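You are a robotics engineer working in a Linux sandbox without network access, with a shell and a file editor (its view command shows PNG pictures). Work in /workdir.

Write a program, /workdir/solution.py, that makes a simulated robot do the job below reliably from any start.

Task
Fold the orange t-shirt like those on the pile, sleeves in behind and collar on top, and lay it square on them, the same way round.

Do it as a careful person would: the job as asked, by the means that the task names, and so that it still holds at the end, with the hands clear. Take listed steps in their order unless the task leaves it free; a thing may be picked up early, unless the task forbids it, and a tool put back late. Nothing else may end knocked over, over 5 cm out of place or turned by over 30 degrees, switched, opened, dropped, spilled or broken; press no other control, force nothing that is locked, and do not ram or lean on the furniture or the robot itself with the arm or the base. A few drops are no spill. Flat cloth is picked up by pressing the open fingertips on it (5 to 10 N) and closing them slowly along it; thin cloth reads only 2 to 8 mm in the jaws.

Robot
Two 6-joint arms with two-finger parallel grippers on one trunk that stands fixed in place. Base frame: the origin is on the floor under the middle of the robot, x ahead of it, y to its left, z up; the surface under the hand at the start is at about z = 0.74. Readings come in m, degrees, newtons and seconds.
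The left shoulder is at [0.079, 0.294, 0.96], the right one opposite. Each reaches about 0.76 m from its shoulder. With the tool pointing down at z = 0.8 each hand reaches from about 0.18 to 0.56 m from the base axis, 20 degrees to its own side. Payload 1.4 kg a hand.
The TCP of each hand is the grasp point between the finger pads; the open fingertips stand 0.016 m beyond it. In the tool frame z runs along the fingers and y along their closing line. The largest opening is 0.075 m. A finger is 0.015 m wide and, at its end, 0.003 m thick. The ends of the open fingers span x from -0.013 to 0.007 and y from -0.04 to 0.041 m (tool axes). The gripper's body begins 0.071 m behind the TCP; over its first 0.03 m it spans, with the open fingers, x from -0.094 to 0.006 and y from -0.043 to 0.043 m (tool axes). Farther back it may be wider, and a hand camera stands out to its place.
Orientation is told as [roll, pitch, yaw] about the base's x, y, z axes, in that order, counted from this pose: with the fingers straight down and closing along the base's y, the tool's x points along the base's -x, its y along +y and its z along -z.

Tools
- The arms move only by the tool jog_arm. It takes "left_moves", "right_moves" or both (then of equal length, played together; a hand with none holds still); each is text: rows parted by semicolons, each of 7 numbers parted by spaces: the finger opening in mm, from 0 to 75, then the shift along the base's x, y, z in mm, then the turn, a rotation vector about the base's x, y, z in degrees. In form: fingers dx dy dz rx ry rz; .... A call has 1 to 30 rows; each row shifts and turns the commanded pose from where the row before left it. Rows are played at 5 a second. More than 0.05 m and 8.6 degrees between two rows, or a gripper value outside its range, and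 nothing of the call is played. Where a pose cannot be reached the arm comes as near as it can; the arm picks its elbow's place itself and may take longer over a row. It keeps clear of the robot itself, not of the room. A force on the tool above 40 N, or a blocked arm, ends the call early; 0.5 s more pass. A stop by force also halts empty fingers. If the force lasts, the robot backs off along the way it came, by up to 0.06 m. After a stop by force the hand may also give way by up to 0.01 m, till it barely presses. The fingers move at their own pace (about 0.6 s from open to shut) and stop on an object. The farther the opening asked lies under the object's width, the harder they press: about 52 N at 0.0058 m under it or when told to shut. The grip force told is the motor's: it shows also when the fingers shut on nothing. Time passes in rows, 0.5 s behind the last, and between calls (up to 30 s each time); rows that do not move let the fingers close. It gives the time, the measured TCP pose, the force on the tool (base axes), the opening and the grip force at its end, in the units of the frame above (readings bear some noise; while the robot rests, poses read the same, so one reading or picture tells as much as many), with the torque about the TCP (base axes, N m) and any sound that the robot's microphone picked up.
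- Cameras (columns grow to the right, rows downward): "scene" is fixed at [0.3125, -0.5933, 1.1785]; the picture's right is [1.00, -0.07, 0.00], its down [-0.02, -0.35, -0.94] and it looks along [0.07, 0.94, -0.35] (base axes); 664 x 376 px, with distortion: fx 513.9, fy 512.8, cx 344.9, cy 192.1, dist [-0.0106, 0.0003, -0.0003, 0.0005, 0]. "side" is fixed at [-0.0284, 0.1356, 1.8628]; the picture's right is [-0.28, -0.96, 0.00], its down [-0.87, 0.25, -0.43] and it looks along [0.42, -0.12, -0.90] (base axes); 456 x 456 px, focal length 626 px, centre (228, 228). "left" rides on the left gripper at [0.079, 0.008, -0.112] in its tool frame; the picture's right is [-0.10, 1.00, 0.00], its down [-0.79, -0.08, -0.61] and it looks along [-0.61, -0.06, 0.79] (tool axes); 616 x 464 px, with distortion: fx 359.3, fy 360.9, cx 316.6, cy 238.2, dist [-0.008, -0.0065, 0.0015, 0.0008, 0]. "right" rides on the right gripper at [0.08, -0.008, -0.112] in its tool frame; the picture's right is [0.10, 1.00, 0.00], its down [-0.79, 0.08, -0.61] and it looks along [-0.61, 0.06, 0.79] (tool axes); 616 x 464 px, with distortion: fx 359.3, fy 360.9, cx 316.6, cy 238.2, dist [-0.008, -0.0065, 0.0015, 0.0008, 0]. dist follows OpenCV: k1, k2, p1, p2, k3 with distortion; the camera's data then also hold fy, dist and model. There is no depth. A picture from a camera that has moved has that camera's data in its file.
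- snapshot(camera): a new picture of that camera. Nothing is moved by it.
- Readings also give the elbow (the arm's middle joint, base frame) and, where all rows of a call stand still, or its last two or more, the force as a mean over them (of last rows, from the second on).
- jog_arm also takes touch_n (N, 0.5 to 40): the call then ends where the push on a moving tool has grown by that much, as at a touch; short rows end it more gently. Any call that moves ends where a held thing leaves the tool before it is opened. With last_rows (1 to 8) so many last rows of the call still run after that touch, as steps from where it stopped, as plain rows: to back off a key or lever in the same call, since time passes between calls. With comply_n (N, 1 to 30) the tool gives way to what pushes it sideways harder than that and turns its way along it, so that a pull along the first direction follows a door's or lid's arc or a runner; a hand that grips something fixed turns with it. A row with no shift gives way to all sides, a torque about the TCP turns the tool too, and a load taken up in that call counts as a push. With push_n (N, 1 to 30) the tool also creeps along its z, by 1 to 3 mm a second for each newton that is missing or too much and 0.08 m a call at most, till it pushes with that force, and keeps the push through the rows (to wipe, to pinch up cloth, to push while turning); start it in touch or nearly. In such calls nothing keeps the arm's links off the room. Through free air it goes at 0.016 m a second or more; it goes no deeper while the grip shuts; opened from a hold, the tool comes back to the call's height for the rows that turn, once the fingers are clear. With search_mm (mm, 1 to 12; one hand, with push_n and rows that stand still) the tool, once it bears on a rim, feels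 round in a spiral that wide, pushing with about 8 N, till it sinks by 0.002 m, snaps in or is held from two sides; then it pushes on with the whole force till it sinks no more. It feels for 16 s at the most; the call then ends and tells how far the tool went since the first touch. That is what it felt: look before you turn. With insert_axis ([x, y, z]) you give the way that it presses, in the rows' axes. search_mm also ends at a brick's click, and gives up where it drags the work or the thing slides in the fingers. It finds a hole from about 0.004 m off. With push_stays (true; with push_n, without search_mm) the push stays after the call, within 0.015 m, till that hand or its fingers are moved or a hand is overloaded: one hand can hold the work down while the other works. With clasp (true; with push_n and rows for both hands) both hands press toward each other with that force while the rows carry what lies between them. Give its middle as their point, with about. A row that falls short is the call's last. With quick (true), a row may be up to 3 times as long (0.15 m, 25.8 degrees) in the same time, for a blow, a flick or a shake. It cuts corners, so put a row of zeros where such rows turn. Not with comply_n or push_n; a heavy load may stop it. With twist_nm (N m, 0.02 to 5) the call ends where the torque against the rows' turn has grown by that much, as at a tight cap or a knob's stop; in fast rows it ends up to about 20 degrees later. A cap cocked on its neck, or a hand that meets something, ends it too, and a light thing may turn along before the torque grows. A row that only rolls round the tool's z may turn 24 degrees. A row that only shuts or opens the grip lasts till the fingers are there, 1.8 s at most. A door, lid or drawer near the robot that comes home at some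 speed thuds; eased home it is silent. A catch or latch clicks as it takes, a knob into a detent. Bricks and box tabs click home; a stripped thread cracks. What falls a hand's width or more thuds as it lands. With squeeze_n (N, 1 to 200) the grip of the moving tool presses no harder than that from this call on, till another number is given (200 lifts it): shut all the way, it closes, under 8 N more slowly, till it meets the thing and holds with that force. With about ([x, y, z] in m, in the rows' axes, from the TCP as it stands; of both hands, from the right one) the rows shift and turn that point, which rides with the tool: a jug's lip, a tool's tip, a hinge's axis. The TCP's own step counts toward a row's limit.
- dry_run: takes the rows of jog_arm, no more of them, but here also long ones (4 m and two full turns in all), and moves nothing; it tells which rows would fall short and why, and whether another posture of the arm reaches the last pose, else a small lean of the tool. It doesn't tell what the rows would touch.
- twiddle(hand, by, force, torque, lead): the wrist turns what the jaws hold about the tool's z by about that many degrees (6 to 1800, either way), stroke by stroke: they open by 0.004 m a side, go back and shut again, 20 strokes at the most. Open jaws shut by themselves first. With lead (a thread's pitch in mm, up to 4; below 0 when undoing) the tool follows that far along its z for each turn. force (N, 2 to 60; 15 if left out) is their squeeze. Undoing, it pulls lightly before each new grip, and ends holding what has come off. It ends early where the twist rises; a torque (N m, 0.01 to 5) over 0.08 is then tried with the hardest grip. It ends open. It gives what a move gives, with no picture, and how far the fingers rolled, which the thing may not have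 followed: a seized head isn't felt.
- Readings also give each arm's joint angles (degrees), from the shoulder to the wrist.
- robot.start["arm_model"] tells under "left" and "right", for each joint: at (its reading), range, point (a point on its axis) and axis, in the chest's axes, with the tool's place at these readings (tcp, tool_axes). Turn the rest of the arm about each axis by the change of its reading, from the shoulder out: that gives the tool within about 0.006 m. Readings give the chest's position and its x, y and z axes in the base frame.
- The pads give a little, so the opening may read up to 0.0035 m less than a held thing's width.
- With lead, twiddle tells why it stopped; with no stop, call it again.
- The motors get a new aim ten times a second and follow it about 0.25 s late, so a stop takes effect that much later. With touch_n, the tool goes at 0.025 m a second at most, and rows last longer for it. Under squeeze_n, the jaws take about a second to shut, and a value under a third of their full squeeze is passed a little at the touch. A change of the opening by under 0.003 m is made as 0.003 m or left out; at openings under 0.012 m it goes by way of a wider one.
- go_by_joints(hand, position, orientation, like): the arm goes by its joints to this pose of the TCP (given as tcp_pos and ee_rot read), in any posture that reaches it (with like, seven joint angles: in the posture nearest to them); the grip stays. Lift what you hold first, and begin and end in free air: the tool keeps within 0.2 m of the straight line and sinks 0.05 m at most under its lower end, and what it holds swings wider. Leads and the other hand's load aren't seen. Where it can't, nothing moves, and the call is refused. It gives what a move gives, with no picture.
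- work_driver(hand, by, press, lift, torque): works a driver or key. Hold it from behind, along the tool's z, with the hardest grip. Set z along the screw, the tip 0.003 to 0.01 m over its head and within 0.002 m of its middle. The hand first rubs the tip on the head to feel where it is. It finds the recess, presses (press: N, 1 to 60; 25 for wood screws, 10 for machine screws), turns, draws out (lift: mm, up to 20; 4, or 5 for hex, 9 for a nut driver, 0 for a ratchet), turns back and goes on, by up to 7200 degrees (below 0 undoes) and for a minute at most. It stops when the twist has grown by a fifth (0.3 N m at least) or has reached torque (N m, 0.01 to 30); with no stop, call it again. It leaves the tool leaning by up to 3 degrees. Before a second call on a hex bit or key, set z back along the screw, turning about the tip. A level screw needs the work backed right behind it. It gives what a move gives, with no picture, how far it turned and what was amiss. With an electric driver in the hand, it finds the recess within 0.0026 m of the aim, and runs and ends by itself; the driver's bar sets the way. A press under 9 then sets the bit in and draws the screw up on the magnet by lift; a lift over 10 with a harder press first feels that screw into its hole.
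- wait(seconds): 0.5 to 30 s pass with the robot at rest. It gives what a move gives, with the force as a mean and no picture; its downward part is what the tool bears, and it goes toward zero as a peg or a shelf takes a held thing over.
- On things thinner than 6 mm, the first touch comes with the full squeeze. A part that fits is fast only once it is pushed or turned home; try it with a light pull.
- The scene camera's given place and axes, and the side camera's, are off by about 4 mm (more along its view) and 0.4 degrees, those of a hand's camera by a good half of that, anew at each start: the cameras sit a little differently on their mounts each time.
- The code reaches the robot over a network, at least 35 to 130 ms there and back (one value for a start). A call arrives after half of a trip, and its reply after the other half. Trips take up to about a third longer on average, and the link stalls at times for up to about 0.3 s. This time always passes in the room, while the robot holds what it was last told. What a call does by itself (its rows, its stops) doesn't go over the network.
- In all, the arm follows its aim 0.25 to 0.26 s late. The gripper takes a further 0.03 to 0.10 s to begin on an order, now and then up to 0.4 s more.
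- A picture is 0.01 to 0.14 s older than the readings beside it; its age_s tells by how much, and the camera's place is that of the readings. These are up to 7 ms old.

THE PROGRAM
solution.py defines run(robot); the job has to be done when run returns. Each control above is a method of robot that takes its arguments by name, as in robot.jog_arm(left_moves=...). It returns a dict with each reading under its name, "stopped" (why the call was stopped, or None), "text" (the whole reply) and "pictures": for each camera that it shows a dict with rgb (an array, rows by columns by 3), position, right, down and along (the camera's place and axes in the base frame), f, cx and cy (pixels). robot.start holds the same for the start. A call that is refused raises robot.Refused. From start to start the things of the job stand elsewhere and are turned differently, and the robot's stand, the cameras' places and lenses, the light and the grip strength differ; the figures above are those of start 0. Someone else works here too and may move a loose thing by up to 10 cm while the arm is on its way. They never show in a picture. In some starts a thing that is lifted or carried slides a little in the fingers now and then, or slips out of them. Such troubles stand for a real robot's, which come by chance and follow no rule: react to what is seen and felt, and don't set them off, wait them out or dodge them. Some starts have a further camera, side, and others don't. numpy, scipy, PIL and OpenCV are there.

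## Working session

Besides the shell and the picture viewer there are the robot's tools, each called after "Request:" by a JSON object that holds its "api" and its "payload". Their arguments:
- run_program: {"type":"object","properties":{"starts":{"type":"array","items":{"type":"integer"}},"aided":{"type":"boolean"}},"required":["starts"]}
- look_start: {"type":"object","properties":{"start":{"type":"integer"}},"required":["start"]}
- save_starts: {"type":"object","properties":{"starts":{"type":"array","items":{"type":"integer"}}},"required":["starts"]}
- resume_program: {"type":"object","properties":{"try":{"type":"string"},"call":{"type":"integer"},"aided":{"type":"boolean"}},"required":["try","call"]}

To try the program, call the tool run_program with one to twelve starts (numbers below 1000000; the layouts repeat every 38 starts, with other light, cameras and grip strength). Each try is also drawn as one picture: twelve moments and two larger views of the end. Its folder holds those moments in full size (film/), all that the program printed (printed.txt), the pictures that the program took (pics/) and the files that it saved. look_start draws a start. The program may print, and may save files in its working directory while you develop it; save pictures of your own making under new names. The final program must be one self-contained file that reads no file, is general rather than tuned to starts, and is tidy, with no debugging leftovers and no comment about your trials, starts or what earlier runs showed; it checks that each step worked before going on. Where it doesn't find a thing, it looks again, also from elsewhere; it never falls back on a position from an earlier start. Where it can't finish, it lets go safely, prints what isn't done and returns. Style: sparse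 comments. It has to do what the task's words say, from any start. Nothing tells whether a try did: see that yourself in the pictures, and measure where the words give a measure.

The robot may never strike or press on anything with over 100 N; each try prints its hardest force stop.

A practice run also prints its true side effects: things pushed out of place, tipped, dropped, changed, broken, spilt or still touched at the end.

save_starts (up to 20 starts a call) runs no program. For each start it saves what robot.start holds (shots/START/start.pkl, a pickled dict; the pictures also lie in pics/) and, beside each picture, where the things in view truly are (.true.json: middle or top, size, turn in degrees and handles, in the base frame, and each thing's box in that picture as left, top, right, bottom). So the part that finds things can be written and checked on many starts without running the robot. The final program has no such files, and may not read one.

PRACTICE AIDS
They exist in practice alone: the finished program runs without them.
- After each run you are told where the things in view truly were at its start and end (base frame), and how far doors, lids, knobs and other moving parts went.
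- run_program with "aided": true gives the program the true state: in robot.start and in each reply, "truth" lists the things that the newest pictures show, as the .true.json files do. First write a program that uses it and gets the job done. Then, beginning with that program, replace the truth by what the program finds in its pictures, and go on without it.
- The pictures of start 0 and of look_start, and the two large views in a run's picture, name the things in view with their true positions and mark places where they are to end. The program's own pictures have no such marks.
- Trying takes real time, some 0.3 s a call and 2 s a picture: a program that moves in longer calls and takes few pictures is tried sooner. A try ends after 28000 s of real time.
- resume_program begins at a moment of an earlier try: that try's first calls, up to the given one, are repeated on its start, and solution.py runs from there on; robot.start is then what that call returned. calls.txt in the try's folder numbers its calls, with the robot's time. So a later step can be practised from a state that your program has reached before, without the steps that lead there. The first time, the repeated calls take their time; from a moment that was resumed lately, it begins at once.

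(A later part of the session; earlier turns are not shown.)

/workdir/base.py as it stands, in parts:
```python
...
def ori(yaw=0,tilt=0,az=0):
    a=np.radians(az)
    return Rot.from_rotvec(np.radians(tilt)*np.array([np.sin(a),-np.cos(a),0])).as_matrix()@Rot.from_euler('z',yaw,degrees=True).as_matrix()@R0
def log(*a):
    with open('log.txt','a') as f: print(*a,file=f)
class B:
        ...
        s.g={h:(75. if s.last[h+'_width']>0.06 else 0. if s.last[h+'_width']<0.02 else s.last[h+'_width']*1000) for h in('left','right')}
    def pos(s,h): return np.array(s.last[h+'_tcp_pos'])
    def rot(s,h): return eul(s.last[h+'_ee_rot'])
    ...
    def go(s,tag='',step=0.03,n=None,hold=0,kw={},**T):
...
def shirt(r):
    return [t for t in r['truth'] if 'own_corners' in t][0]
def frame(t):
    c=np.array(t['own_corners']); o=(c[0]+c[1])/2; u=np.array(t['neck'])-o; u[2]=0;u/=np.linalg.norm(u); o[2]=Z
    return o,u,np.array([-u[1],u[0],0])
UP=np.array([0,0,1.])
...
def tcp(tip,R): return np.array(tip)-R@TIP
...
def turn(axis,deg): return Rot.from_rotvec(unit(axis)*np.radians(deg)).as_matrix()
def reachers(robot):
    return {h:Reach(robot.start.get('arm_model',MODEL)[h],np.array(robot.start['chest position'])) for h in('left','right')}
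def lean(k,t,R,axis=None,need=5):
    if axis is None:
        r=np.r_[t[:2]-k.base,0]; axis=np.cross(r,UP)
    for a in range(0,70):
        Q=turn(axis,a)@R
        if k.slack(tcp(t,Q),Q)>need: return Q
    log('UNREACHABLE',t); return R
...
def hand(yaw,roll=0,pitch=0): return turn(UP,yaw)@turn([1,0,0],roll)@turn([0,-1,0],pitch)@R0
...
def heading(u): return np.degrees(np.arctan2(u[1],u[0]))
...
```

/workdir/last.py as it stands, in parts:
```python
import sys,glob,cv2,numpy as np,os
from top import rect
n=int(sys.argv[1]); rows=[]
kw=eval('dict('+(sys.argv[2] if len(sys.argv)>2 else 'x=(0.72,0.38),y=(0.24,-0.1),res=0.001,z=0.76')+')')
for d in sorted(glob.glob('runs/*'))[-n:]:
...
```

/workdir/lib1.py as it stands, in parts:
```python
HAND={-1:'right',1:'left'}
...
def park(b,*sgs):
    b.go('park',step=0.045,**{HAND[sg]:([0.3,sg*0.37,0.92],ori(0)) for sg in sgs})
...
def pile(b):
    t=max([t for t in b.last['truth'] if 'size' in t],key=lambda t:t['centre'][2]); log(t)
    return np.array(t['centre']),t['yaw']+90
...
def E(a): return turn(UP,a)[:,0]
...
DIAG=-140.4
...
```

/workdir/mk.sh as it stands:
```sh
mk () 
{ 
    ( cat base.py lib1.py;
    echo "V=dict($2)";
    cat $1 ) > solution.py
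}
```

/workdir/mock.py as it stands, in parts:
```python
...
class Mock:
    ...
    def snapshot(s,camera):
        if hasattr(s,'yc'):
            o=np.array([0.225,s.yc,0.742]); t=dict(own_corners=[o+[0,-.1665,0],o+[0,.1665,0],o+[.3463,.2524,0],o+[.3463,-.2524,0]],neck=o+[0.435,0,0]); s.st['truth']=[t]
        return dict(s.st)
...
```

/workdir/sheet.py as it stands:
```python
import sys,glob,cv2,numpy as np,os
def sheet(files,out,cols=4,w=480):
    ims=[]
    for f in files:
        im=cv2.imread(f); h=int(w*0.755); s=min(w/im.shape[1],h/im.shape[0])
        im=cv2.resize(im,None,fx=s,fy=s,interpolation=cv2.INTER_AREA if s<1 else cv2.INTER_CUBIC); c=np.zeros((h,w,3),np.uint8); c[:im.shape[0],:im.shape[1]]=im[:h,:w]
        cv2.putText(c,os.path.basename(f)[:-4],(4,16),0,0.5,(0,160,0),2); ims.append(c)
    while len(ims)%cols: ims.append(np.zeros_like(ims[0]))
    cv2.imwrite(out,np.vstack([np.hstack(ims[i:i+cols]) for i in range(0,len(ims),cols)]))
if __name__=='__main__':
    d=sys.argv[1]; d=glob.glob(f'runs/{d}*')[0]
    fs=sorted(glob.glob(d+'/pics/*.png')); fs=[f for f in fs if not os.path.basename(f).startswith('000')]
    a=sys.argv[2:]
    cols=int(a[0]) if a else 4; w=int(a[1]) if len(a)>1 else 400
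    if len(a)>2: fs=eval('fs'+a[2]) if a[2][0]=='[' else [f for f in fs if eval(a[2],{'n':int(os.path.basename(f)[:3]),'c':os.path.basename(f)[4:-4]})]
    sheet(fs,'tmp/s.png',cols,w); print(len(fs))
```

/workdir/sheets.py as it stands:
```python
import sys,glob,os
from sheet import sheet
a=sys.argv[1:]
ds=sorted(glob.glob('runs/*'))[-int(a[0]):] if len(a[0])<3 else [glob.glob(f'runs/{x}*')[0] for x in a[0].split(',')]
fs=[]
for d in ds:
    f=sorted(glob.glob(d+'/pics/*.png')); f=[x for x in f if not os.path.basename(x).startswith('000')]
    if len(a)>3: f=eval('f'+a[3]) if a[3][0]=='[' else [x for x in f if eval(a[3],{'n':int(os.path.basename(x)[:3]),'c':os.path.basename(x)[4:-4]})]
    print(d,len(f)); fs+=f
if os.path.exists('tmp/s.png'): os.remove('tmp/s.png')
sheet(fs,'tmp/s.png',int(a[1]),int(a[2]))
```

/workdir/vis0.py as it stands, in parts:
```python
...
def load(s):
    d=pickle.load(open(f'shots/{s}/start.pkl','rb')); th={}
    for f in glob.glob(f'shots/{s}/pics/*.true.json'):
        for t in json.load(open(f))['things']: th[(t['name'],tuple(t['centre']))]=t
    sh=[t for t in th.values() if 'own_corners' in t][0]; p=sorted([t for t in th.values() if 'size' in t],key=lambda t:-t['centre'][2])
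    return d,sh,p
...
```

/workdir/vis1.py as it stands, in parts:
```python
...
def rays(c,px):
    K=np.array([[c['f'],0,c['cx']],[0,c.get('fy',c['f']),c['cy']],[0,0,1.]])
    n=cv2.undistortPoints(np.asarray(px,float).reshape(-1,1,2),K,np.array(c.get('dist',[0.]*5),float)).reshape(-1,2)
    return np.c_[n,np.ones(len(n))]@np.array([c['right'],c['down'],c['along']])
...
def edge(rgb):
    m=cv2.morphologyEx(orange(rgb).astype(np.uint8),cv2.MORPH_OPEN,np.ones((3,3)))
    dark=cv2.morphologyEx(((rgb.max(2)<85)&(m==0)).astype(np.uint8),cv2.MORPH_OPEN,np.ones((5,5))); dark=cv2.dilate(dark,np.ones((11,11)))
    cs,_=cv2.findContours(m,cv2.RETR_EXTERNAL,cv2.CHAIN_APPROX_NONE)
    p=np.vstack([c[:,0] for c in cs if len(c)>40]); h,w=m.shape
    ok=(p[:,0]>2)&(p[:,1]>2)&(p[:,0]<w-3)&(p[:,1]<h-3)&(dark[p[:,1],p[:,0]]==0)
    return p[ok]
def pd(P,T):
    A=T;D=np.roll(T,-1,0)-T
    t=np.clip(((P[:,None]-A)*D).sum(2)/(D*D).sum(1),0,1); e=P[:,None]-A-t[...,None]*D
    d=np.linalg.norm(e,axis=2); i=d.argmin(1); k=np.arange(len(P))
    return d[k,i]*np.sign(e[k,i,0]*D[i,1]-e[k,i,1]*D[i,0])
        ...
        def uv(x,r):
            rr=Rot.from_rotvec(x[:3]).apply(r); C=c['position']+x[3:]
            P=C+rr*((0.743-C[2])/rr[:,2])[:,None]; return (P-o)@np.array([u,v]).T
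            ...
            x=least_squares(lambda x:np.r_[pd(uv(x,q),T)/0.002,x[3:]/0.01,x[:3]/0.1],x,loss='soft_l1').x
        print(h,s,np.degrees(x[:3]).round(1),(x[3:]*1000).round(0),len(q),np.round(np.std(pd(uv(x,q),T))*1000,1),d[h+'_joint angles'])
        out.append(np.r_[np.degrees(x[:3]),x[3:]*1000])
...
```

View /workdir/tmp/s.png

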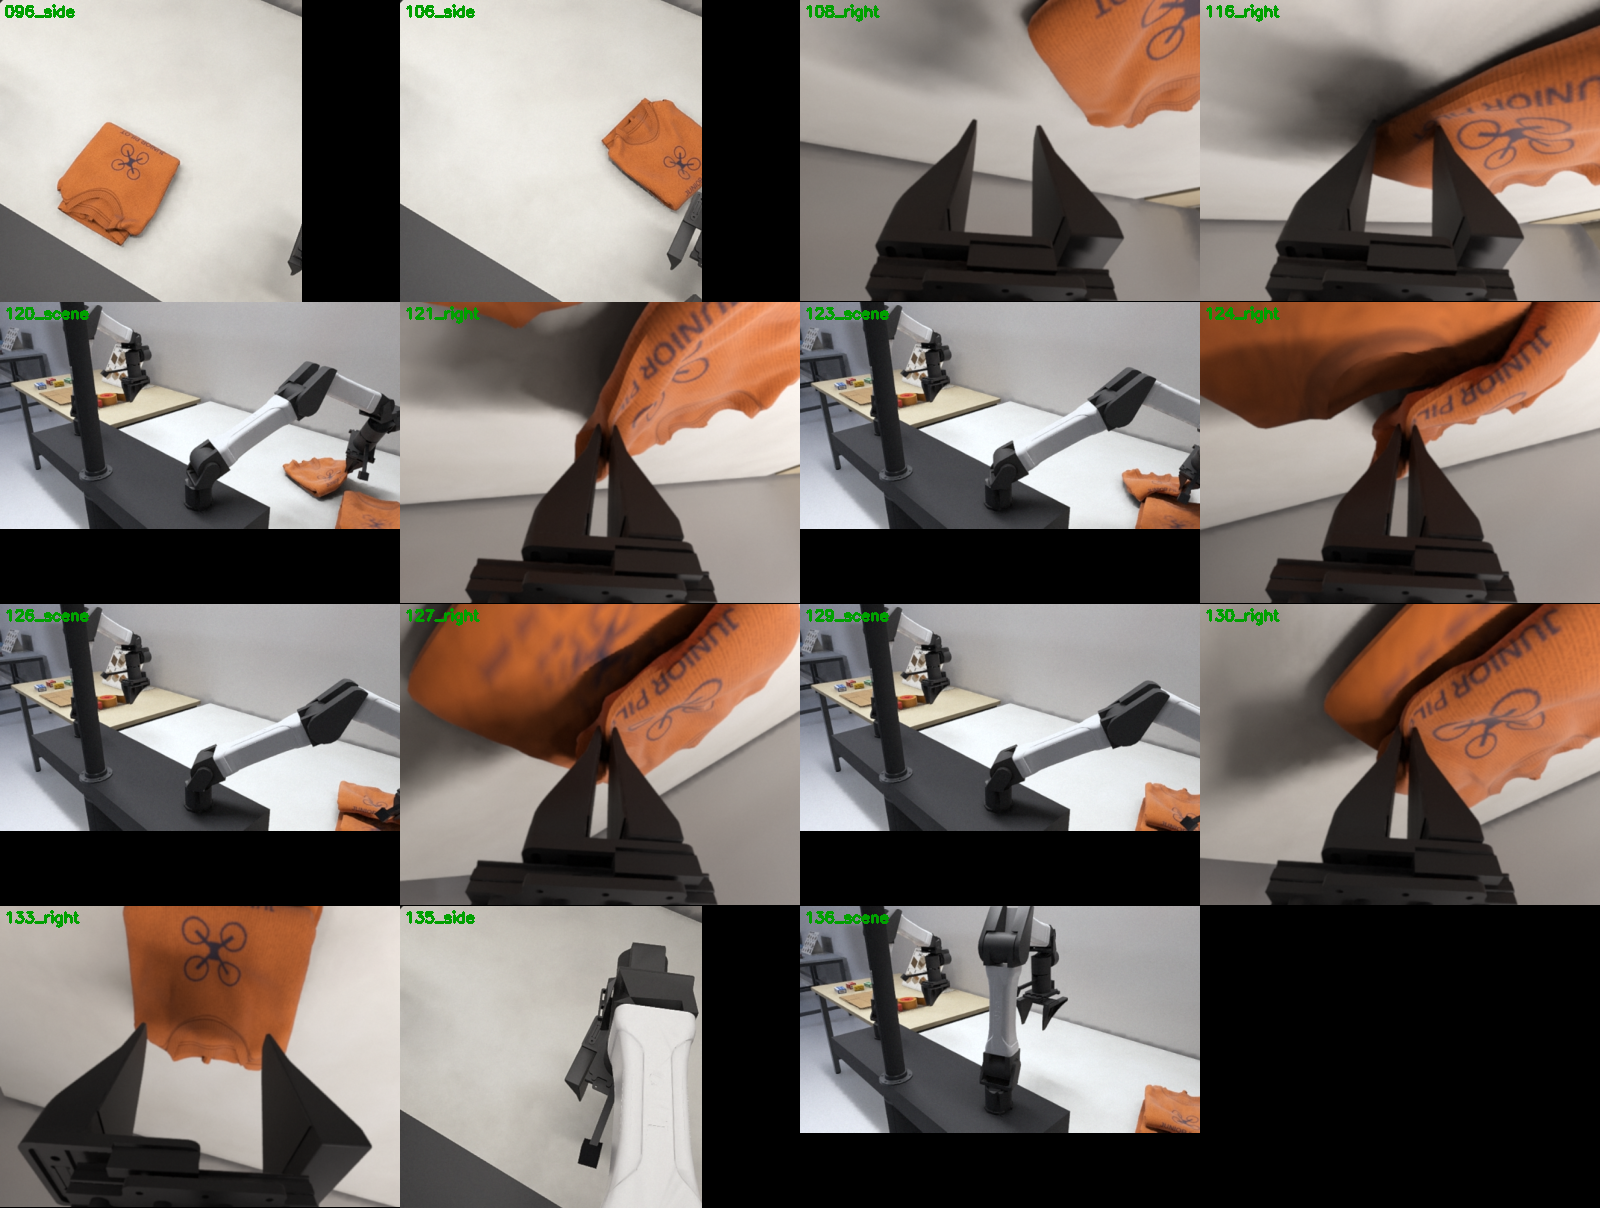

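View /workdir/runs/029_start33/film.png

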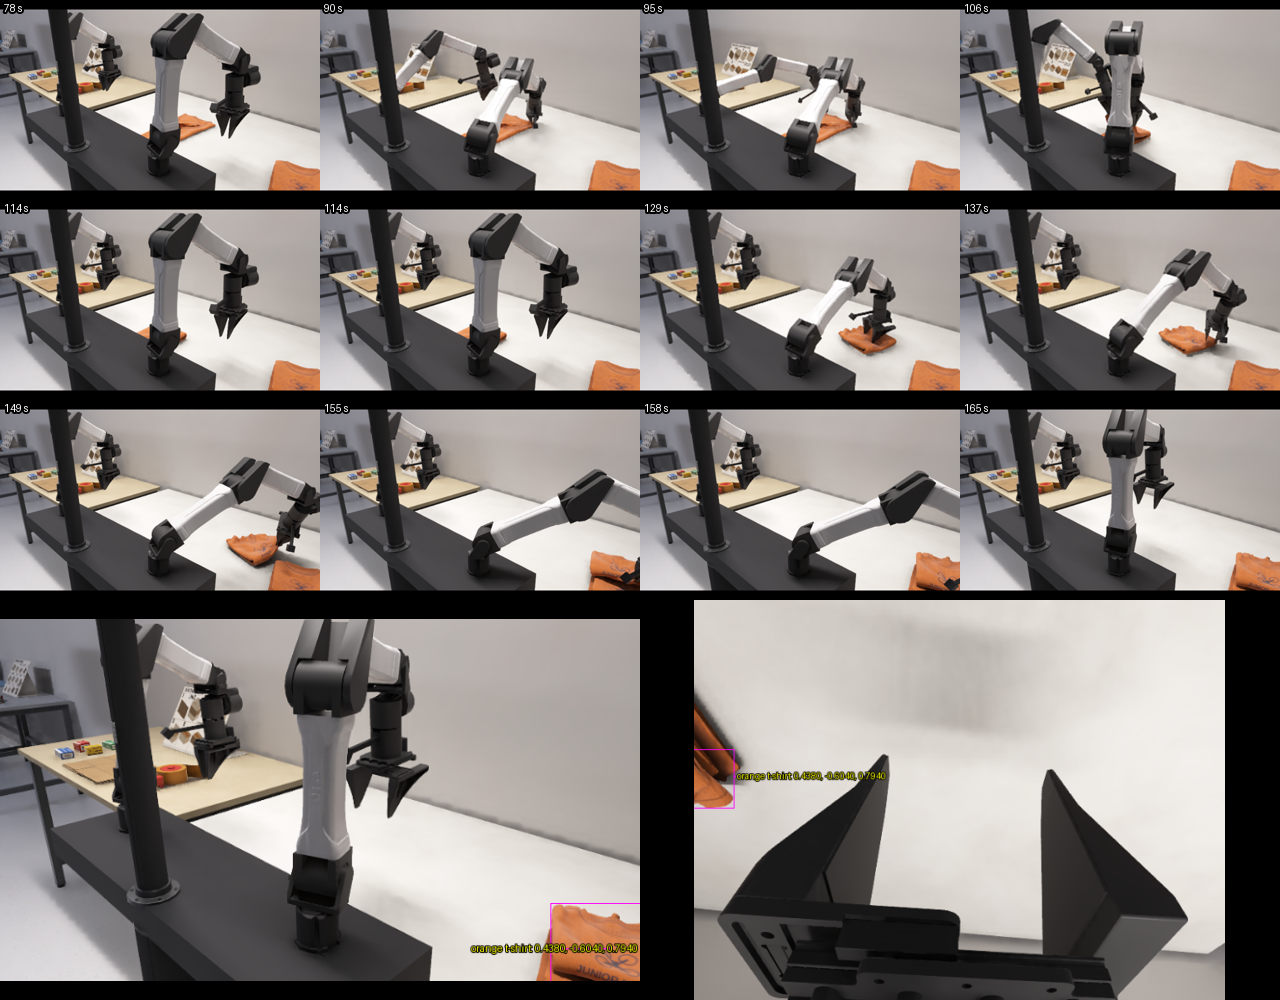

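```bash
cd /workdir; grep TRUTH runs/029_start33/log.txt | tail -1; ls runs/029_start33 runs/029_start33/film
```

```text
  TRUTH {'name': 'orange t-shirt', 'centre': [0.438, -0.604, 0.794], 'corners': [[0.329, -0.553, 0.791], [0.38, -0.713, 0.789], [0.543, -0.677, 0.794], [0.53, -0.493, 0.778]], 'top_z': 0.821, 'own_corners': [[0.537, -0.572, 0.793], [0.541, -0.585, 0.801], [0.454, -0.576, 0.79], [0.475, -0.627, 0.795]], 'lies_open': 0.27, 'neck': [0.527, -0.58, 0.804]}
runs/029_start33:
calls.txt
film
film.png
log.txt
pics
printed.txt
solution.py

runs/029_start33/film:
00_78s.png
01_90s.png
02_95s.png
03_106s.png
04_114s.png
05_114s.png
06_129s.png
07_137s.png
08_149s.png
09_155s.png
10_158s.png
11_165s.png
```

```bash
cd /workdir; cat > e19.py <<'EOF'
def main(robot):
    b=B(robot); K=reachers(robot); o,u,v=frame(shirt(robot.start)); yaw=heading(u); D=[]
    th={}
    def snap(tag,*hs):
        for h in hs:
            r=b.r.snapshot(camera=h); D.append((tag,h,r))
    def P(h,p,R,g=75):
        R=lean(K[h],np.array(p,float),R); return tcp(p,R),R,g
    def both(tag,f,**kw):
        b.go(tag,step=0.045,hold=1,**{HAND[sg]:P(HAND[sg],*f(sg)) for sg in(-1,1)}); snap(tag,'right','left')
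    both('fwd',lambda sg:([0.25,o[1]+sg*0.12,0.96],ori(0)))
    both('sideways',lambda sg:(o+0.2*u+sg*0.22*v+UP*0.19,ori(yaw-sg*80)))
    both('hem',lambda sg:(o+0.018*u+sg*0.158*v+UP*0.05,hand(yaw,-sg*5,-8),28))
    both('drag',lambda sg:(o+0.17*u+sg*0.115*v+UP*0.07,ori(yaw),0))
    both('sleeve',lambda sg:(o+0.336*u+sg*0.25*v+UP*0.05,hand(yaw,-sg*5),28))
    both('collar',lambda sg:(o+0.38*u+sg*0.1*v+UP*0.09,ori(yaw-sg*25),28))
    park(b,1)
    b.go('pile',step=0.045,hold=1,right=P('right',[0.32,-0.43,0.97],ori(-15))); snap('pile0','right')
    pc,pyaw=pile(D[-1][2] and type('x',(),dict(last=D[-1][2])))
    p=np.r_[pc[:2],0.95]-E(pyaw)*0.07
    b.go('pile',step=0.045,hold=1,right=P('right',p,ori(pyaw))); snap('pile1','right')
    f=pyaw+DIAG; p=np.r_[pc[:2],0.83]+E(f)*0.12
    b.go('pile',step=0.045,hold=1,right=P('right',p,turn(E(f+90),20)@ori(f+90),28)); snap('pile2','right')
    pickle.dump((robot.start,D),open('views.pkl','wb'))
EOF
. ./mk.sh; mk e19.py ""
```

```text
(no output)
```

Request:
{"api": "run_program", "payload": {"starts": [0,1,3,6,8,14,17,20,27,33,35,37], "aided": true}}

```text
start 0: the program ran to its end; ended at 23 s after 25 calls; force stops 0; side effects: none; picture: runs/030_start0/film.png
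truly, at the start (base frame, m): orange t-shirt middle [0.538, 0.072, 0.742], its own corners (two of the hem, then the upper outer ends) [[0.327, -0.12, 0.742], [0.289, 0.211, 0.742], [0.624, 0.335, 0.743], [0.68, -0.166, 0.743]], the middle of its top edge [0.74, 0.094, 0.742], 100% lying open; folded orange t-shirt middle [0.42, -0.393, 0.771], turned -118.0 degrees; folded orange t-shirt middle [0.428, -0.39, 0.75], turned -120.0 degrees
truly, at the end (base frame, m): orange t-shirt middle [0.538, 0.072, 0.742], its own corners (two of the hem, then the upper outer ends) [[0.327, -0.12, 0.742], [0.289, 0.211, 0.742], [0.624, 0.335, 0.743], [0.68, -0.166, 0.743]], the middle of its top edge [0.74, 0.094, 0.742], 100% lying open; folded orange t-shirt middle [0.42, -0.393, 0.771], turned -118.0 degrees; folded orange t-shirt middle [0.428, -0.39, 0.75], turned -120.0 degrees

start 1: the program ran to its end; ended at 25 s after 25 calls; force stops 0; side effects: none; picture: runs/030_start1/film.png
truly, at the start (base frame, m): orange t-shirt middle [0.514, 0.113, 0.742], its own corners (two of the hem, then the upper outer ends) [[0.315, -0.091, 0.742], [0.257, 0.237, 0.742], [0.584, 0.382, 0.743], [0.671, -0.116, 0.743]], the middle of its top edge [0.714, 0.148, 0.742], 100% lying open; folded orange t-shirt middle [0.421, -0.3, 0.771], turned -105.0 degrees; folded orange t-shirt middle [0.431, -0.3, 0.75], turned -108.0 degrees
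truly, at the end (base frame, m): orange t-shirt middle [0.514, 0.113, 0.742], its own corners (two of the hem, then the upper outer ends) [[0.315, -0.091, 0.742], [0.257, 0.237, 0.742], [0.584, 0.382, 0.743], [0.671, -0.116, 0.743]], the middle of its top edge [0.714, 0.148, 0.742], 100% lying open; folded orange t-shirt middle [0.421, -0.3, 0.771], turned -105.0 degrees; folded orange t-shirt middle [0.431, -0.3, 0.75], turned -108.0 degrees

start 3: the program ran to its end; ended at 24 s after 25 calls; force stops 0; side effects: none; picture: runs/030_start3/film.png
truly, at the start (base frame, m): orange t-shirt middle [0.431, -0.034, 0.742], its own corners (two of the hem, then the upper outer ends) [[0.189, -0.185, 0.742], [0.211, 0.147, 0.742], [0.563, 0.21, 0.743], [0.528, -0.294, 0.743]], the middle of its top edge [0.633, -0.048, 0.742], 100% lying open; folded orange t-shirt middle [0.403, -0.506, 0.771], turned -88.0 degrees; folded orange t-shirt middle [0.413, -0.502, 0.75], turned -91.0 degrees
truly, at the end (base frame, m): orange t-shirt middle [0.431, -0.034, 0.742], its own corners (two of the hem, then the upper outer ends) [[0.189, -0.185, 0.742], [0.211, 0.147, 0.742], [0.563, 0.21, 0.743], [0.528, -0.294, 0.743]], the middle of its top edge [0.633, -0.048, 0.742], 100% lying open; folded orange t-shirt middle [0.403, -0.506, 0.771], turned -88.0 degrees; folded orange t-shirt middle [0.413, -0.502, 0.75], turned -91.0 degrees

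start 6: the program ran to its end; ended at 25 s after 25 calls; force stops 0; side effects: none; picture: runs/030_start6/film.png
truly, at the start (base frame, m): orange t-shirt middle [0.546, -0.097, 0.742], its own corners (two of the hem, then the upper outer ends) [[0.371, -0.323, 0.742], [0.277, -0.003, 0.742], [0.584, 0.177, 0.743], [0.728, -0.307, 0.743]], the middle of its top edge [0.74, -0.04, 0.742], 100% lying open; folded orange t-shirt middle [0.511, -0.57, 0.771], turned -114.0 degrees; folded orange t-shirt middle [0.52, -0.565, 0.75], turned -116.0 degrees
truly, at the end (base frame, m): orange t-shirt middle [0.546, -0.097, 0.742], its own corners (two of the hem, then the upper outer ends) [[0.371, -0.323, 0.742], [0.277, -0.003, 0.742], [0.584, 0.177, 0.743], [0.728, -0.307, 0.743]], the middle of its top edge [0.74, -0.04, 0.742], 100% lying open; folded orange t-shirt middle [0.511, -0.57, 0.771], turned -114.0 degrees; folded orange t-shirt middle [0.52, -0.565, 0.75], turned -116.0 degrees

start 8: the program ran to its end; ended at 23 s after 25 calls; force stops 0; side effects: none; picture: runs/030_start8/film.png
truly, at the start (base frame, m): orange t-shirt middle [0.487, 0.027, 0.742], its own corners (two of the hem, then the upper outer ends) [[0.33, -0.211, 0.742], [0.211, 0.1, 0.742], [0.503, 0.303, 0.743], [0.684, -0.168, 0.743]], the middle of its top edge [0.676, 0.1, 0.742], 100% lying open; folded orange t-shirt middle [0.48, -0.455, 0.771], turned -118.0 degrees; folded orange t-shirt middle [0.489, -0.451, 0.75], turned -121.0 degrees
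truly, at the end (base frame, m): orange t-shirt middle [0.487, 0.027, 0.742], its own corners (two of the hem, then the upper outer ends) [[0.33, -0.211, 0.742], [0.211, 0.1, 0.742], [0.503, 0.303, 0.743], [0.684, -0.168, 0.743]], the middle of its top edge [0.676, 0.1, 0.742], 100% lying open; folded orange t-shirt middle [0.48, -0.455, 0.771], turned -118.0 degrees; folded orange t-shirt middle [0.489, -0.451, 0.75], turned -121.0 degrees

start 14: the program ran to its end; ended at 23 s after 25 calls; force stops 0; side effects: none; picture: runs/030_start14/film.png
truly, at the start (base frame, m): orange t-shirt middle [0.456, -0.115, 0.742], its own corners (two of the hem, then the upper outer ends) [[0.226, -0.283, 0.742], [0.223, 0.05, 0.742], [0.569, 0.138, 0.743], [0.573, -0.366, 0.743]], the middle of its top edge [0.659, -0.114, 0.742], 100% lying open; folded orange t-shirt middle [0.435, -0.554, 0.771], turned -66.0 degrees; folded orange t-shirt middle [0.442, -0.547, 0.75], turned -69.0 degrees
truly, at the end (base frame, m): orange t-shirt middle [0.456, -0.115, 0.742], its own corners (two of the hem, then the upper outer ends) [[0.226, -0.283, 0.742], [0.223, 0.05, 0.742], [0.569, 0.138, 0.743], [0.573, -0.366, 0.743]], the middle of its top edge [0.659, -0.114, 0.742], 100% lying open; folded orange t-shirt middle [0.435, -0.554, 0.771], turned -66.0 degrees; folded orange t-shirt middle [0.442, -0.547, 0.75], turned -69.0 degrees

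start 17: the program ran to its end; ended at 22 s after 25 calls; force stops 0; side effects: none; picture: runs/030_start17/film.png
truly, at the start (base frame, m): orange t-shirt middle [0.425, 0.001, 0.742], its own corners (two of the hem, then the upper outer ends) [[0.191, -0.162, 0.742], [0.197, 0.171, 0.742], [0.544, 0.251, 0.743], [0.536, -0.253, 0.743]], the middle of its top edge [0.628, -0.003, 0.742], 100% lying open; folded orange t-shirt middle [0.493, -0.475, 0.771], turned -63.0 degrees; folded orange t-shirt middle [0.499, -0.47, 0.75], turned -66.0 degrees
truly, at the end (base frame, m): orange t-shirt middle [0.425, 0.001, 0.742], its own corners (two of the hem, then the upper outer ends) [[0.191, -0.162, 0.742], [0.197, 0.171, 0.742], [0.544, 0.251, 0.743], [0.536, -0.253, 0.743]], the middle of its top edge [0.628, -0.003, 0.742], 100% lying open; folded orange t-shirt middle [0.493, -0.475, 0.771], turned -63.0 degrees; folded orange t-shirt middle [0.499, -0.47, 0.75], turned -66.0 degrees

start 20: the program ran to its end; ended at 23 s after 25 calls; force stops 0; side effects: none; picture: runs/030_start20/film.png
truly, at the start (base frame, m): orange t-shirt middle [0.457, -0.118, 0.742], its own corners (two of the hem, then the upper outer ends) [[0.2, -0.242, 0.742], [0.258, 0.086, 0.742], [0.614, 0.111, 0.743], [0.527, -0.386, 0.743]], the middle of its top edge [0.657, -0.153, 0.742], 100% lying open; folded orange t-shirt middle [0.416, -0.551, 0.771], turned -102.0 degrees; folded orange t-shirt middle [0.426, -0.553, 0.75], turned -105.0 degrees
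truly, at the end (base frame, m): orange t-shirt middle [0.457, -0.118, 0.742], its own corners (two of the hem, then the upper outer ends) [[0.2, -0.242, 0.742], [0.258, 0.086, 0.742], [0.614, 0.111, 0.743], [0.527, -0.386, 0.743]], the middle of its top edge [0.657, -0.153, 0.742], 100% lying open; folded orange t-shirt middle [0.416, -0.551, 0.771], turned -102.0 degrees; folded orange t-shirt middle [0.426, -0.553, 0.75], turned -105.0 degrees

start 27: the program ran to its end; ended at 23 s after 25 calls; force stops 0; side effects: none; picture: runs/030_start27/film.png
truly, at the start (base frame, m): orange t-shirt middle [0.435, -0.018, 0.742], its own corners (two of the hem, then the upper outer ends) [[0.243, -0.228, 0.742], [0.174, 0.097, 0.742], [0.495, 0.253, 0.743], [0.599, -0.241, 0.743]], the middle of its top edge [0.633, 0.024, 0.742], 100% lying open; folded orange t-shirt middle [0.297, -0.485, 0.771], turned -86.0 degrees; folded orange t-shirt middle [0.309, -0.479, 0.75], turned -89.0 degrees
truly, at the end (base frame, m): orange t-shirt middle [0.435, -0.018, 0.742], its own corners (two of the hem, then the upper outer ends) [[0.243, -0.228, 0.742], [0.174, 0.097, 0.742], [0.495, 0.253, 0.743], [0.599, -0.241, 0.743]], the middle of its top edge [0.633, 0.024, 0.742], 100% lying open; folded orange t-shirt middle [0.297, -0.485, 0.771], turned -86.0 degrees; folded orange t-shirt middle [0.309, -0.479, 0.75], turned -89.0 degrees

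start 33: the program ran to its end; ended at 24 s after 25 calls; force stops 0; side effects: none; picture: runs/030_start33/film.png
truly, at the start (base frame, m): orange t-shirt middle [0.484, -0.109, 0.742], its own corners (two of the hem, then the upper outer ends) [[0.225, -0.228, 0.742], [0.288, 0.098, 0.742], [0.645, 0.117, 0.743], [0.549, -0.379, 0.743]], the middle of its top edge [0.683, -0.148, 0.742], 100% lying open; folded orange t-shirt middle [0.428, -0.599, 0.771], turned -75.0 degrees; folded orange t-shirt middle [0.437, -0.587, 0.75], turned -77.0 degrees
truly, at the end (base frame, m): orange t-shirt middle [0.484, -0.109, 0.742], its own corners (two of the hem, then the upper outer ends) [[0.225, -0.228, 0.742], [0.288, 0.098, 0.742], [0.645, 0.117, 0.743], [0.549, -0.379, 0.743]], the middle of its top edge [0.683, -0.148, 0.742], 100% lying open; folded orange t-shirt middle [0.428, -0.599, 0.771], turned -75.0 degrees; folded orange t-shirt middle [0.437, -0.587, 0.75], turned -77.0 degrees

start 35: the program ran to its end; ended at 25 s after 25 calls; force stops 0; side effects: none; picture: runs/030_start35/film.png
truly, at the start (base frame, m): orange t-shirt middle [0.441, 0.021, 0.742], its own corners (two of the hem, then the upper outer ends) [[0.221, -0.16, 0.742], [0.199, 0.173, 0.742], [0.539, 0.281, 0.743], [0.572, -0.223, 0.743]], the middle of its top edge [0.643, 0.034, 0.742], 100% lying open; folded orange t-shirt middle [0.351, -0.38, 0.771], turned -62.0 degrees; folded orange t-shirt middle [0.357, -0.375, 0.75], turned -64.0 degrees
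truly, at the end (base frame, m): orange t-shirt middle [0.441, 0.021, 0.742], its own corners (two of the hem, then the upper outer ends) [[0.221, -0.16, 0.742], [0.199, 0.173, 0.742], [0.539, 0.281, 0.743], [0.572, -0.223, 0.743]], the middle of its top edge [0.643, 0.034, 0.742], 100% lying open; folded orange t-shirt middle [0.351, -0.38, 0.771], turned -62.0 degrees; folded orange t-shirt middle [0.357, -0.375, 0.75], turned -64.0 degrees

start 37: the program ran to its end; ended at 25 s after 25 calls; force stops 0; side effects: none; picture: runs/030_start37/film.png
truly, at the start (base frame, m): orange t-shirt middle [0.55, 0.126, 0.742], its own corners (two of the hem, then the upper outer ends) [[0.345, -0.072, 0.742], [0.297, 0.257, 0.742], [0.627, 0.392, 0.743], [0.7, -0.107, 0.743]], the middle of its top edge [0.751, 0.155, 0.742], 100% lying open; folded orange t-shirt middle [0.452, -0.298, 0.771], turned -99.0 degrees; folded orange t-shirt middle [0.462, -0.302, 0.75], turned -101.0 degrees
truly, at the end (base frame, m): orange t-shirt middle [0.55, 0.126, 0.742], its own corners (two of the hem, then the upper outer ends) [[0.345, -0.072, 0.742], [0.297, 0.257, 0.742], [0.627, 0.392, 0.743], [0.7, -0.107, 0.743]], the middle of its top edge [0.751, 0.155, 0.742], 100% lying open; folded orange t-shirt middle [0.452, -0.298, 0.771], turned -99.0 degrees; folded orange t-shirt middle [0.462, -0.302, 0.75], turned -101.0 degrees
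```

```bash
cd /workdir; grep -l -E "STOP|UNREACH|Error" runs/030*/log.txt; grep -h -E "STOP|UNREACH|Error" runs/030*/log.txt | cut -c1-200; python3 sheets.py 030_start6 5 320
```

```text
runs/030_start6 15
```

View /workdir/tmp/s.png

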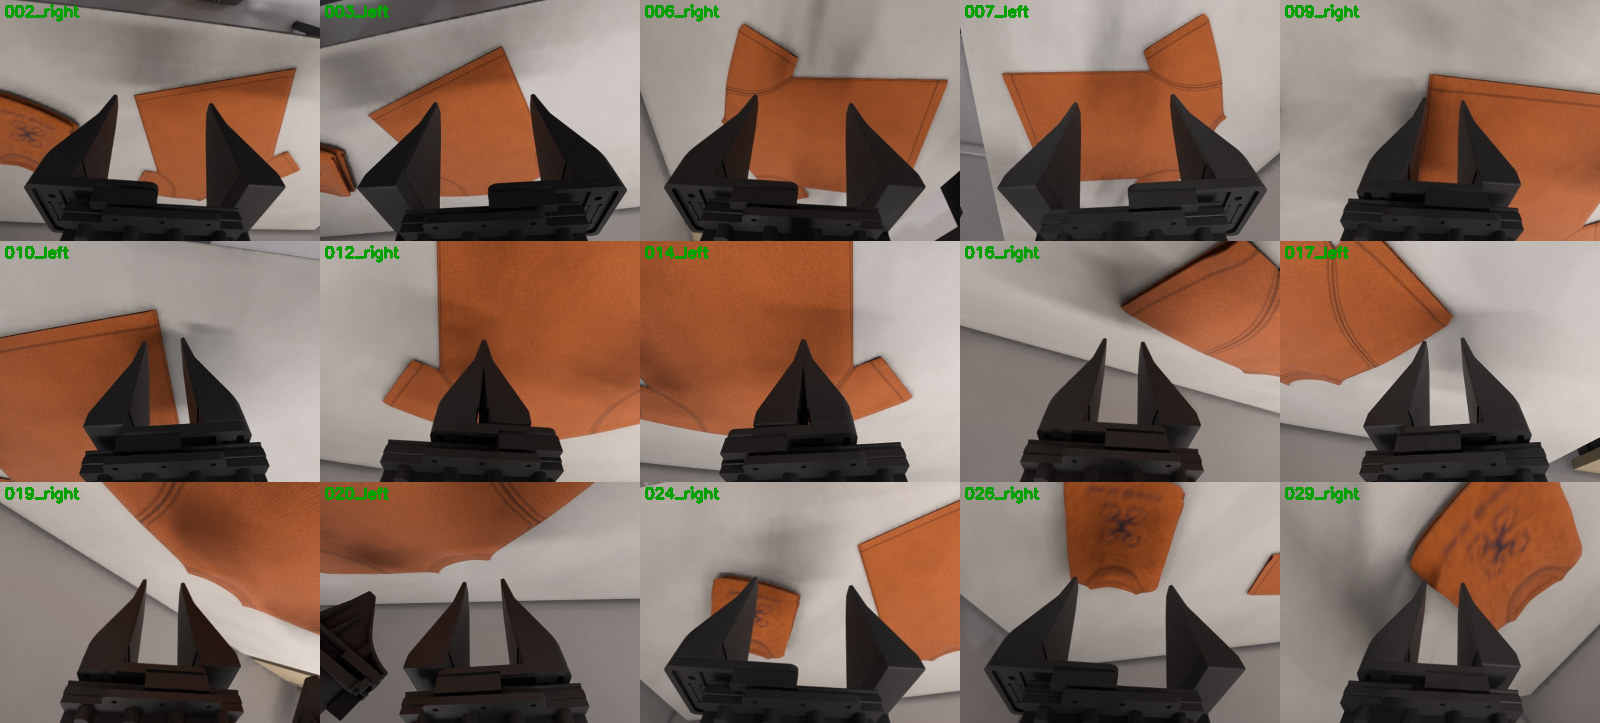

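```bash
cd /workdir; cat > vis3.py <<'EOF'
from vis1 import *
import sys
def axes(m,q,chest):
    pt=np.array(m['point'])+chest; ax=np.array(m['axis']); R=np.eye(3); t=np.zeros(3); out=[]
    for j in range(7):
        if j==2: continue
        a=R@ax[j]; p=R@pt[j]+t; out.append((a,p)); Q=Rot.from_rotvec(a*np.radians(q[j]-m['at'][j])).as_matrix(); R=Q@R; t=Q@(t-p)+p
    return out
def eul(r): return Rot.from_euler('xyz',r,degrees=True).as_matrix()@np.diag([-1.,1,-1])
for d in sorted(glob.glob('runs/030*'))[:int(sys.argv[1])]:
    st,D=pickle.load(open(d+'/views.pkl','rb')); sh=[t for t in st['truth'] if 'own_corners' in t][0]; o,u,v=frame(sh); UV=np.array([u,v]).T
    for h in('left','right'):
        W=[]
        for tag,hh,r in [('start',h,st)]+D:
            if hh!=h or tag[:4]=='pile': continue
            c=r['pictures'][h]; ry=rays(c,edge(c['rgb'])[::6]); P=c['position']+ry*((0.743-c['position'][2])/ry[:,2])[:,None]
            ry=ry[(np.abs(pd((P-o)@UV,T))<0.04)&(ry[:,2]<-0.3)]
            W.append(dict(tag=tag,ry=ry,C=np.array(c['position']),tcp=np.array(r[h+'_tcp_pos']),R=eul(r[h+'_ee_rot']),ax=axes(st['arm_model'][h],r[h+'_joint angles'],np.array(st['chest position']))))
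        def twist(w,x,model):
            if model=='tool': return w['R']@x[:3],x[3:6]
            om=sum(a*q for (a,p),q in zip(w['ax'],x[:6])); t=sum(np.cross(a,w['tcp']-p)*q for (a,p),q in zip(w['ax'],x[:6]))
            if model=='joint': return om,t
            return om,t+x[6:9]
        def res(w,om,t):
            Q=Rot.from_rotvec(om); rr=Q.apply(w['ry']); C=w['tcp']+t+Q.apply(w['C']-w['tcp'])
            return pd((C+rr*((0.743-C[2])/rr[:,2])[:,None]-o)@UV,T)
        print(d[5:],h,'raw',[round(np.median(abs(res(w,np.zeros(3),np.zeros(3))))*1000,1) for w in W])
        for model,sig in(('tool',[.06]*3+[.01]*3),('joint',[.05]*6),('joint+',[.05]*6+[.01]*3)):
            f=lambda x:np.r_[np.concatenate([res(w,*twist(w,x,model)) for w in W])/0.002,x/sig]
            x=least_squares(f,np.zeros(len(sig)),loss='cauchy').x
            print('    ',model,(x*np.where(np.array(sig)>0.02,57.3,1000)).round(1),[round(float(np.median(abs(res(w,*twist(w,x,model)))))*1000,1) for w in W])
EOF
python3 vis3.py 5 | sed 's/np.float64//g; s/[()]//g'
```

```text
Traceback (most recent call last):
  File "/workdir/vis3.py", line 18, in <module>
    W.append(dict(tag=tag,ry=ry,C=np.array(c['position']),tcp=np.array(r[h+'_tcp_pos']),R=eul(r[h+'_ee_rot']),ax=axes(st['arm_model'][h],r[h+'_joint angles'],np.array(st['chest position']))))
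                                                                       ~^^^^^^^^^^^^^^
KeyError: 'left_tcp_pos'
```

```bash
cd /workdir; python3 - <<'EOF'
import pickle
st,D=pickle.load(open('runs/030_start0/views.pkl','rb'))
r=D[0][2]; print(r.keys()); print(r['text'][:600]); print({k:v for k,v in r['pictures']['right'].items() if k!='rgb'}); print(st.keys()); print(st['text'][:300])
EOF
head -12 runs/030_start0/log.txt | cut -c1-200
```

```text
dict_keys(['stopped', 'text', 'taken', 'truth', 'pictures'])
taken
{'position': array([ 0.1694, -0.0821,  1.0887]), 'right': array([-0.1111,  0.9938, -0.0053]), 'down': array([0.7997, 0.0925, 0.5932]), 'along': array([ 0.59  ,  0.0617, -0.8051]), 'f': 359.3, 'cx': 316.6, 'cy': 238.2, 'fy': 360.9, 'dist': array([-0.008 , -0.0065,  0.0015,  0.0008,  0.    ]), 'model': 'radial', 'age_s': 0.068}
dict_keys(['stopped', 'text', 'time_s', 'left_tcp_pos', 'left_ee_rot', 'left_contact_force', 'left_ft_torque', 'left_width', 'left_gripper_force', 'left_joint angles', 'left_elbow', 'right_tcp_pos', 'right_ee_rot', 'right_contact_force', 'right_ft_torque', 'right_width', 'right_gripper_force', 'right_joint angles', 'right_elbow', 'chest position', 'chest axes', 'truth', 'pictures', 'arm_model'])
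time_s: 0.0
left_tcp_pos: [0.3468, 0.1902, 0.9516]
left_ee_rot: [-0.1, -0.3, -0.3]
left_contact_force: [-0.1, 0.2, 0.3]
left_ft_torque: [-0.01, -0.03, 0.01]
left_width: 0.0749
left_gripper_force: 0.1
left_joint angles: [18.4, 16.8, 0.0, 91.7, 71.2, 90.0, 18.1]
left_elbow: [0.1511, 0.2697, 1.2128]
ri
fwd t=1.4 right cmd [ 0.247  -0.0745  0.976 ] got [0.2461, -0.0745, 0.9752] rot [-0.4, 1.4, 0.9] F [4.0, 3.2, 2.2] w 0.0749 gf 0.1 
fwd t=1.4 left cmd [0.247  0.1655 0.976 ] got [0.2513, 0.1649, 0.9755] rot [-0.3, -0.1, -0.6] F [3.3, -0.3, 1.2] w 0.0749 gf 0.0 
sideways t=4.5 right cmd [ 0.5282 -0.1547  0.9455] got [0.5241, -0.1568, 0.9474] rot [-10.1, -3.4, 85.5] F [-8.9, -3.2, -3.2] w 0.0749 gf 0.1 
sideways t=4.5 left cmd [0.4814 0.2893 0.946 ] got [0.4809, 0.2885, 0.9518] rot [1.0, -0.3, -72.7] F [-8.0, 1.0, -3.5] w 0.0749 gf 0.0 
hem t=7.6 right cmd [ 0.3429 -0.111   0.8062] got [0.3415, -0.1166, 0.7996] rot [3.8, 9.4, 7.8] F [4.2, 1.5, -1.4] w 0.028 gf 0.0 
hem t=7.6 left cmd [0.3074 0.2058 0.8062] got [0.3043, 0.2116, 0.801] rot [-3.9, 9.4, 4.8] F [4.5, 0.7, -1.9] w 0.028 gf 0.1 
drag t=9.3 right cmd [ 0.4851 -0.0511  0.8255] got [0.4916, -0.0446, 0.8361] rot [4.7, -8.5, 6.2] F [-4.3, -3.7, 1.0] w 0.0 gf 36.8 
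drag t=9.3 left cmd [0.4611 0.1784 0.826 ] got [0.4655, 0.1786, 0.8315] rot [-1.4, -1.2, 5.9] F [-7.3, 2.4, -0.5] w 0.0 gf 38.3 
sleeve t=11.2 right cmd [ 0.6588 -0.169   0.8015] got [0.6518, -0.1733, 0.8038] rot [8.3, -32.1, 4.0] F [-9.9, -1.2, 0.1] w 0.0283 gf 0.0 
sleeve t=11.2 left cmd [0.6059 0.3322 0.8041] got [0.6012, 0.3328, 0.8109] rot [-5.2, -19.0, 7.4] F [-9.5, 0.4, -0.6] w 0.0283 gf 0.0 
collar t=12.9 right cmd [ 0.6836 -0.0179  0.837 ] got [0.6757, -0.0179, 0.839] rot [-6.5, -52.4, 34.0] F [-9.5, -4.3, 0.4] w 0.0283 gf 0.0 
collar t=12.9 left cmd [0.6629 0.1898 0.8412] got [0.6642, 0.1835, 0.8541] rot [4.4, -36.1, -19.7] F [-10.8, 2.3, 0.7] w 0.0283 gf 0.0 
```

```bash
cd /workdir; python3 - <<'EOF'
s=open('vis3.py').read()
s=s.replace("    return out\n","    axes.pose=(R@(np.array(m['tcp'])+chest)+t,R@np.array(m['tool_axes']).T)\n    return out\n")
s=s.replace("    for h in('left','right'):\n        W=[]","""    import re
    for h in('left','right'):
        W=[]; L={l.split()[0]:l for l in open(d+'/log.txt') if f' {h} cmd' in l}""")
s=s.replace("            c=r['pictures'][h]; ry","""            if tag!='start':
                m=re.search(r'got (\\[.*?\\]) rot (\\[.*?\\])',L[tag]); r[h+'_tcp_pos']=eval(m[1]); r[h+'_ee_rot']=eval(m[2])
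                def g(q):
                    axes(st['arm_model'][h],q,np.array(st['chest position'])); p,R=axes.pose
                    return np.r_[(p-r[h+'_tcp_pos'])*300,Rot.from_matrix(R@eul(r[h+'_ee_rot']).T).as_rotvec(degrees=True),q[2]]
                r[h+'_joint angles']=least_squares(g,st[h+'_joint angles']).x
            c=r['pictures'][h]; ry""")
open('vis3.py','w').write(s)
EOF
python3 vis3.py 5 | sed 's/np.float64//g; s/[()]//g'
```

```text
030_start0 left raw [7.6, 7.1, 7.2, 1.7, 3.3, 4.3, 5.3]
     tool [ 1.   1.   1.9 -1.4  3.   2.9] [0.3, 1.6, 10.4, 0.6, 1.3, 1.4, 1.6]
     joint [-0.4 -0.  -0.6  1.1 -1.  -2.2] [0.6, 0.9, 2.9, 0.6, 1.8, 1.5, 1.9]
     joint+ [ 0.1  0.3  0.1  0.3 -1.4 -2.   2.8  5.6  5. ] [0.5, 0.6, 2.5, 0.2, 1.6, 2.4, 1.8]
030_start0 right raw [20.5, 15.1, 16.7, 6.4, 12.1, 18.2, 20.0]
     tool [-1.1 -1.   0.8  6.6 10.4  9.9] [5.0, 7.3, 1.8, 5.2, 2.2, 3.3, 5.0]
     joint [-0.7 -0.2 -0.1 -2.  -2.6  1.7] [1.9, 0.5, 0.5, 6.7, 2.1, 5.3, 2.4]
     joint+ [ -0.    1.5  -2.2  -3.1  -1.8   2.5 -18.7  -9.7   5.7] [0.5, 0.9, 0.9, 0.5, 6.5, 4.0, 1.0]
030_start1 left raw [5.0, 3.8, 4.8, 2.9, 6.3, 6.2, 8.1]
     tool [-0.9 -0.8  2.3 -4.6  2.1 -1.7] [1.2, 1.4, 0.9, 3.0, 1.3, 3.3, 4.1]
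     joint [ 0.7  0.1 -0.6  1.   1.  -1.7] [1.0, 0.7, 2.4, 0.5, 1.8, 1.2, 5.4]
     joint+ [ 1.2  1.4 -1.   0.4  0.6 -1.4 -1.6  6.2  9.7] [0.6, 0.5, 2.7, 0.3, 1.3, 1.1, 2.3]
030_start1 right raw [12.6, 12.7, 11.3, 5.9, 4.2, 11.7, 19.5]
     tool [-1.5 -0.7  4.7 -0.1  0.8  6.4] [1.4, 0.8, 4.7, 1.2, 0.8, 1.9, 1.6]
     joint [-0.5 -0.3  0.1 -0.8 -0.8  4.7] [1.6, 1.9, 0.6, 3.8, 2.1, 3.1, 3.4]
     joint+ [  0.4   1.4  -1.   -1.9  -0.3   5.6  -7.4 -10.1   9.9] [1.0, 0.8, 1.1, 0.5, 2.1, 1.3, 0.7]
030_start14 left raw [18.7, 15.5, 13.5, 1.9, 12.8, 7.6, 18.5]
     tool [ -1.5  -0.9  -0.8 -10.7  12.4 -11.7] [1.1, 3.4, 5.6, 13.3, 1.3, 4.5, 5.4]
     joint [-1.   2.4 -3.8  5.3 -0.4  0.3] [1.9, 2.4, 2.5, 2.1, 1.3, 5.0, 1.7]
     joint+ [ 1.1  1.6 -0.9  3.4 -0.9  1.1 19.3 10.8  6.7] [1.6, 0.9, 0.9, 0.4, 0.5, 2.1, 1.7]
030_start14 right raw [4.1, 4.2, 3.5, 2.7, 2.4, 1.8, 3.3]
     tool [-0.8 -0.6 -1.  -2.3  0.5  3.1] [1.1, 0.7, 4.5, 0.5, 1.2, 1.2, 4.6]
     joint [-0.4 -0.5  0.1 -0.  -1.  -1.5] [1.0, 0.9, 0.9, 2.1, 0.7, 1.4, 9.0]
     joint+ [ 0.6  0.9 -0.3 -1.  -0.9 -0.4 -5.8 -6.   7.9] [1.0, 0.7, 1.1, 0.6, 1.5, 0.9, 2.7]
030_start17 left raw [22.4, 12.6, 16.4, 6.0, 11.9, 11.4, 13.4]
     tool [ -1.5  -0.8   0.5 -10.9  12.8 -14.9] [4.5, 2.9, 3.5, 11.0, 1.4, 6.5, 1.5]
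     joint [ 0.1  2.2 -3.   4.6  2.  -0.4] [0.8, 1.5, 1.9, 0.8, 0.5, 4.2, 1.2]
     joint+ [ 1.2  1.5 -1.8  4.1  1.7  0.2  8.9  5.1  0.7] [1.2, 0.6, 1.2, 0.2, 0.8, 0.9, 1.2]
030_start17 right raw [6.4, 4.7, 3.8, 1.7, 5.1, 1.6, 1.9]
     tool [-0.4 -1.  -1.4  1.4  1.6 -0.2] [1.4, 1.3, 1.3, 1.4, 1.0, 1.5, 3.7]
     joint [ 0.7 -0.4 -0.  -0.4  0.2 -0.5] [1.9, 0.8, 1.5, 1.4, 0.8, 1.5, 5.5]
     joint+ [ 1.   0.8 -0.4 -1.   0.1 -0.2 -2.2 -3.7  6.9] [0.9, 1.0, 1.2, 0.6, 0.8, 0.8, 2.4]
030_start20 left raw [8.2, 8.2, 4.8, 2.7, 6.9, 5.3, 16.6]
     tool [-0.2  0.9  0.7  1.5  6.9 -5.9] [2.0, 0.9, 13.3, 4.6, 0.7, 3.7, 3.9]
     joint [-0.7  1.4 -3.   3.8 -0.8 -0.2] [2.1, 2.2, 3.9, 1.9, 1.1, 2.1, 1.3]
     joint+ [ 1.1  1.2  0.   1.2 -1.3  0.1 18.7  9.9 10.6] [1.3, 0.6, 1.5, 0.3, 0.9, 2.3, 1.2]
030_start20 right raw [6.0, 5.8, 3.8, 2.4, 3.0, 3.9, 6.3]
     tool [-0.6 -1.   1.2 -0.3 -0.7  3. ] [1.1, 1.1, 2.4, 0.2, 0.8, 1.2, 4.9]
     joint [-0.4 -0.8  0.3 -0.4 -0.4  1. ] [1.5, 0.8, 0.9, 1.2, 1.0, 1.9, 8.8]
     joint+ [ 0.8  1.1 -0.6 -1.3 -0.2  2.3 -6.6 -6.9  9.7] [1.0, 0.6, 0.7, 0.4, 1.2, 0.5, 1.9]
```

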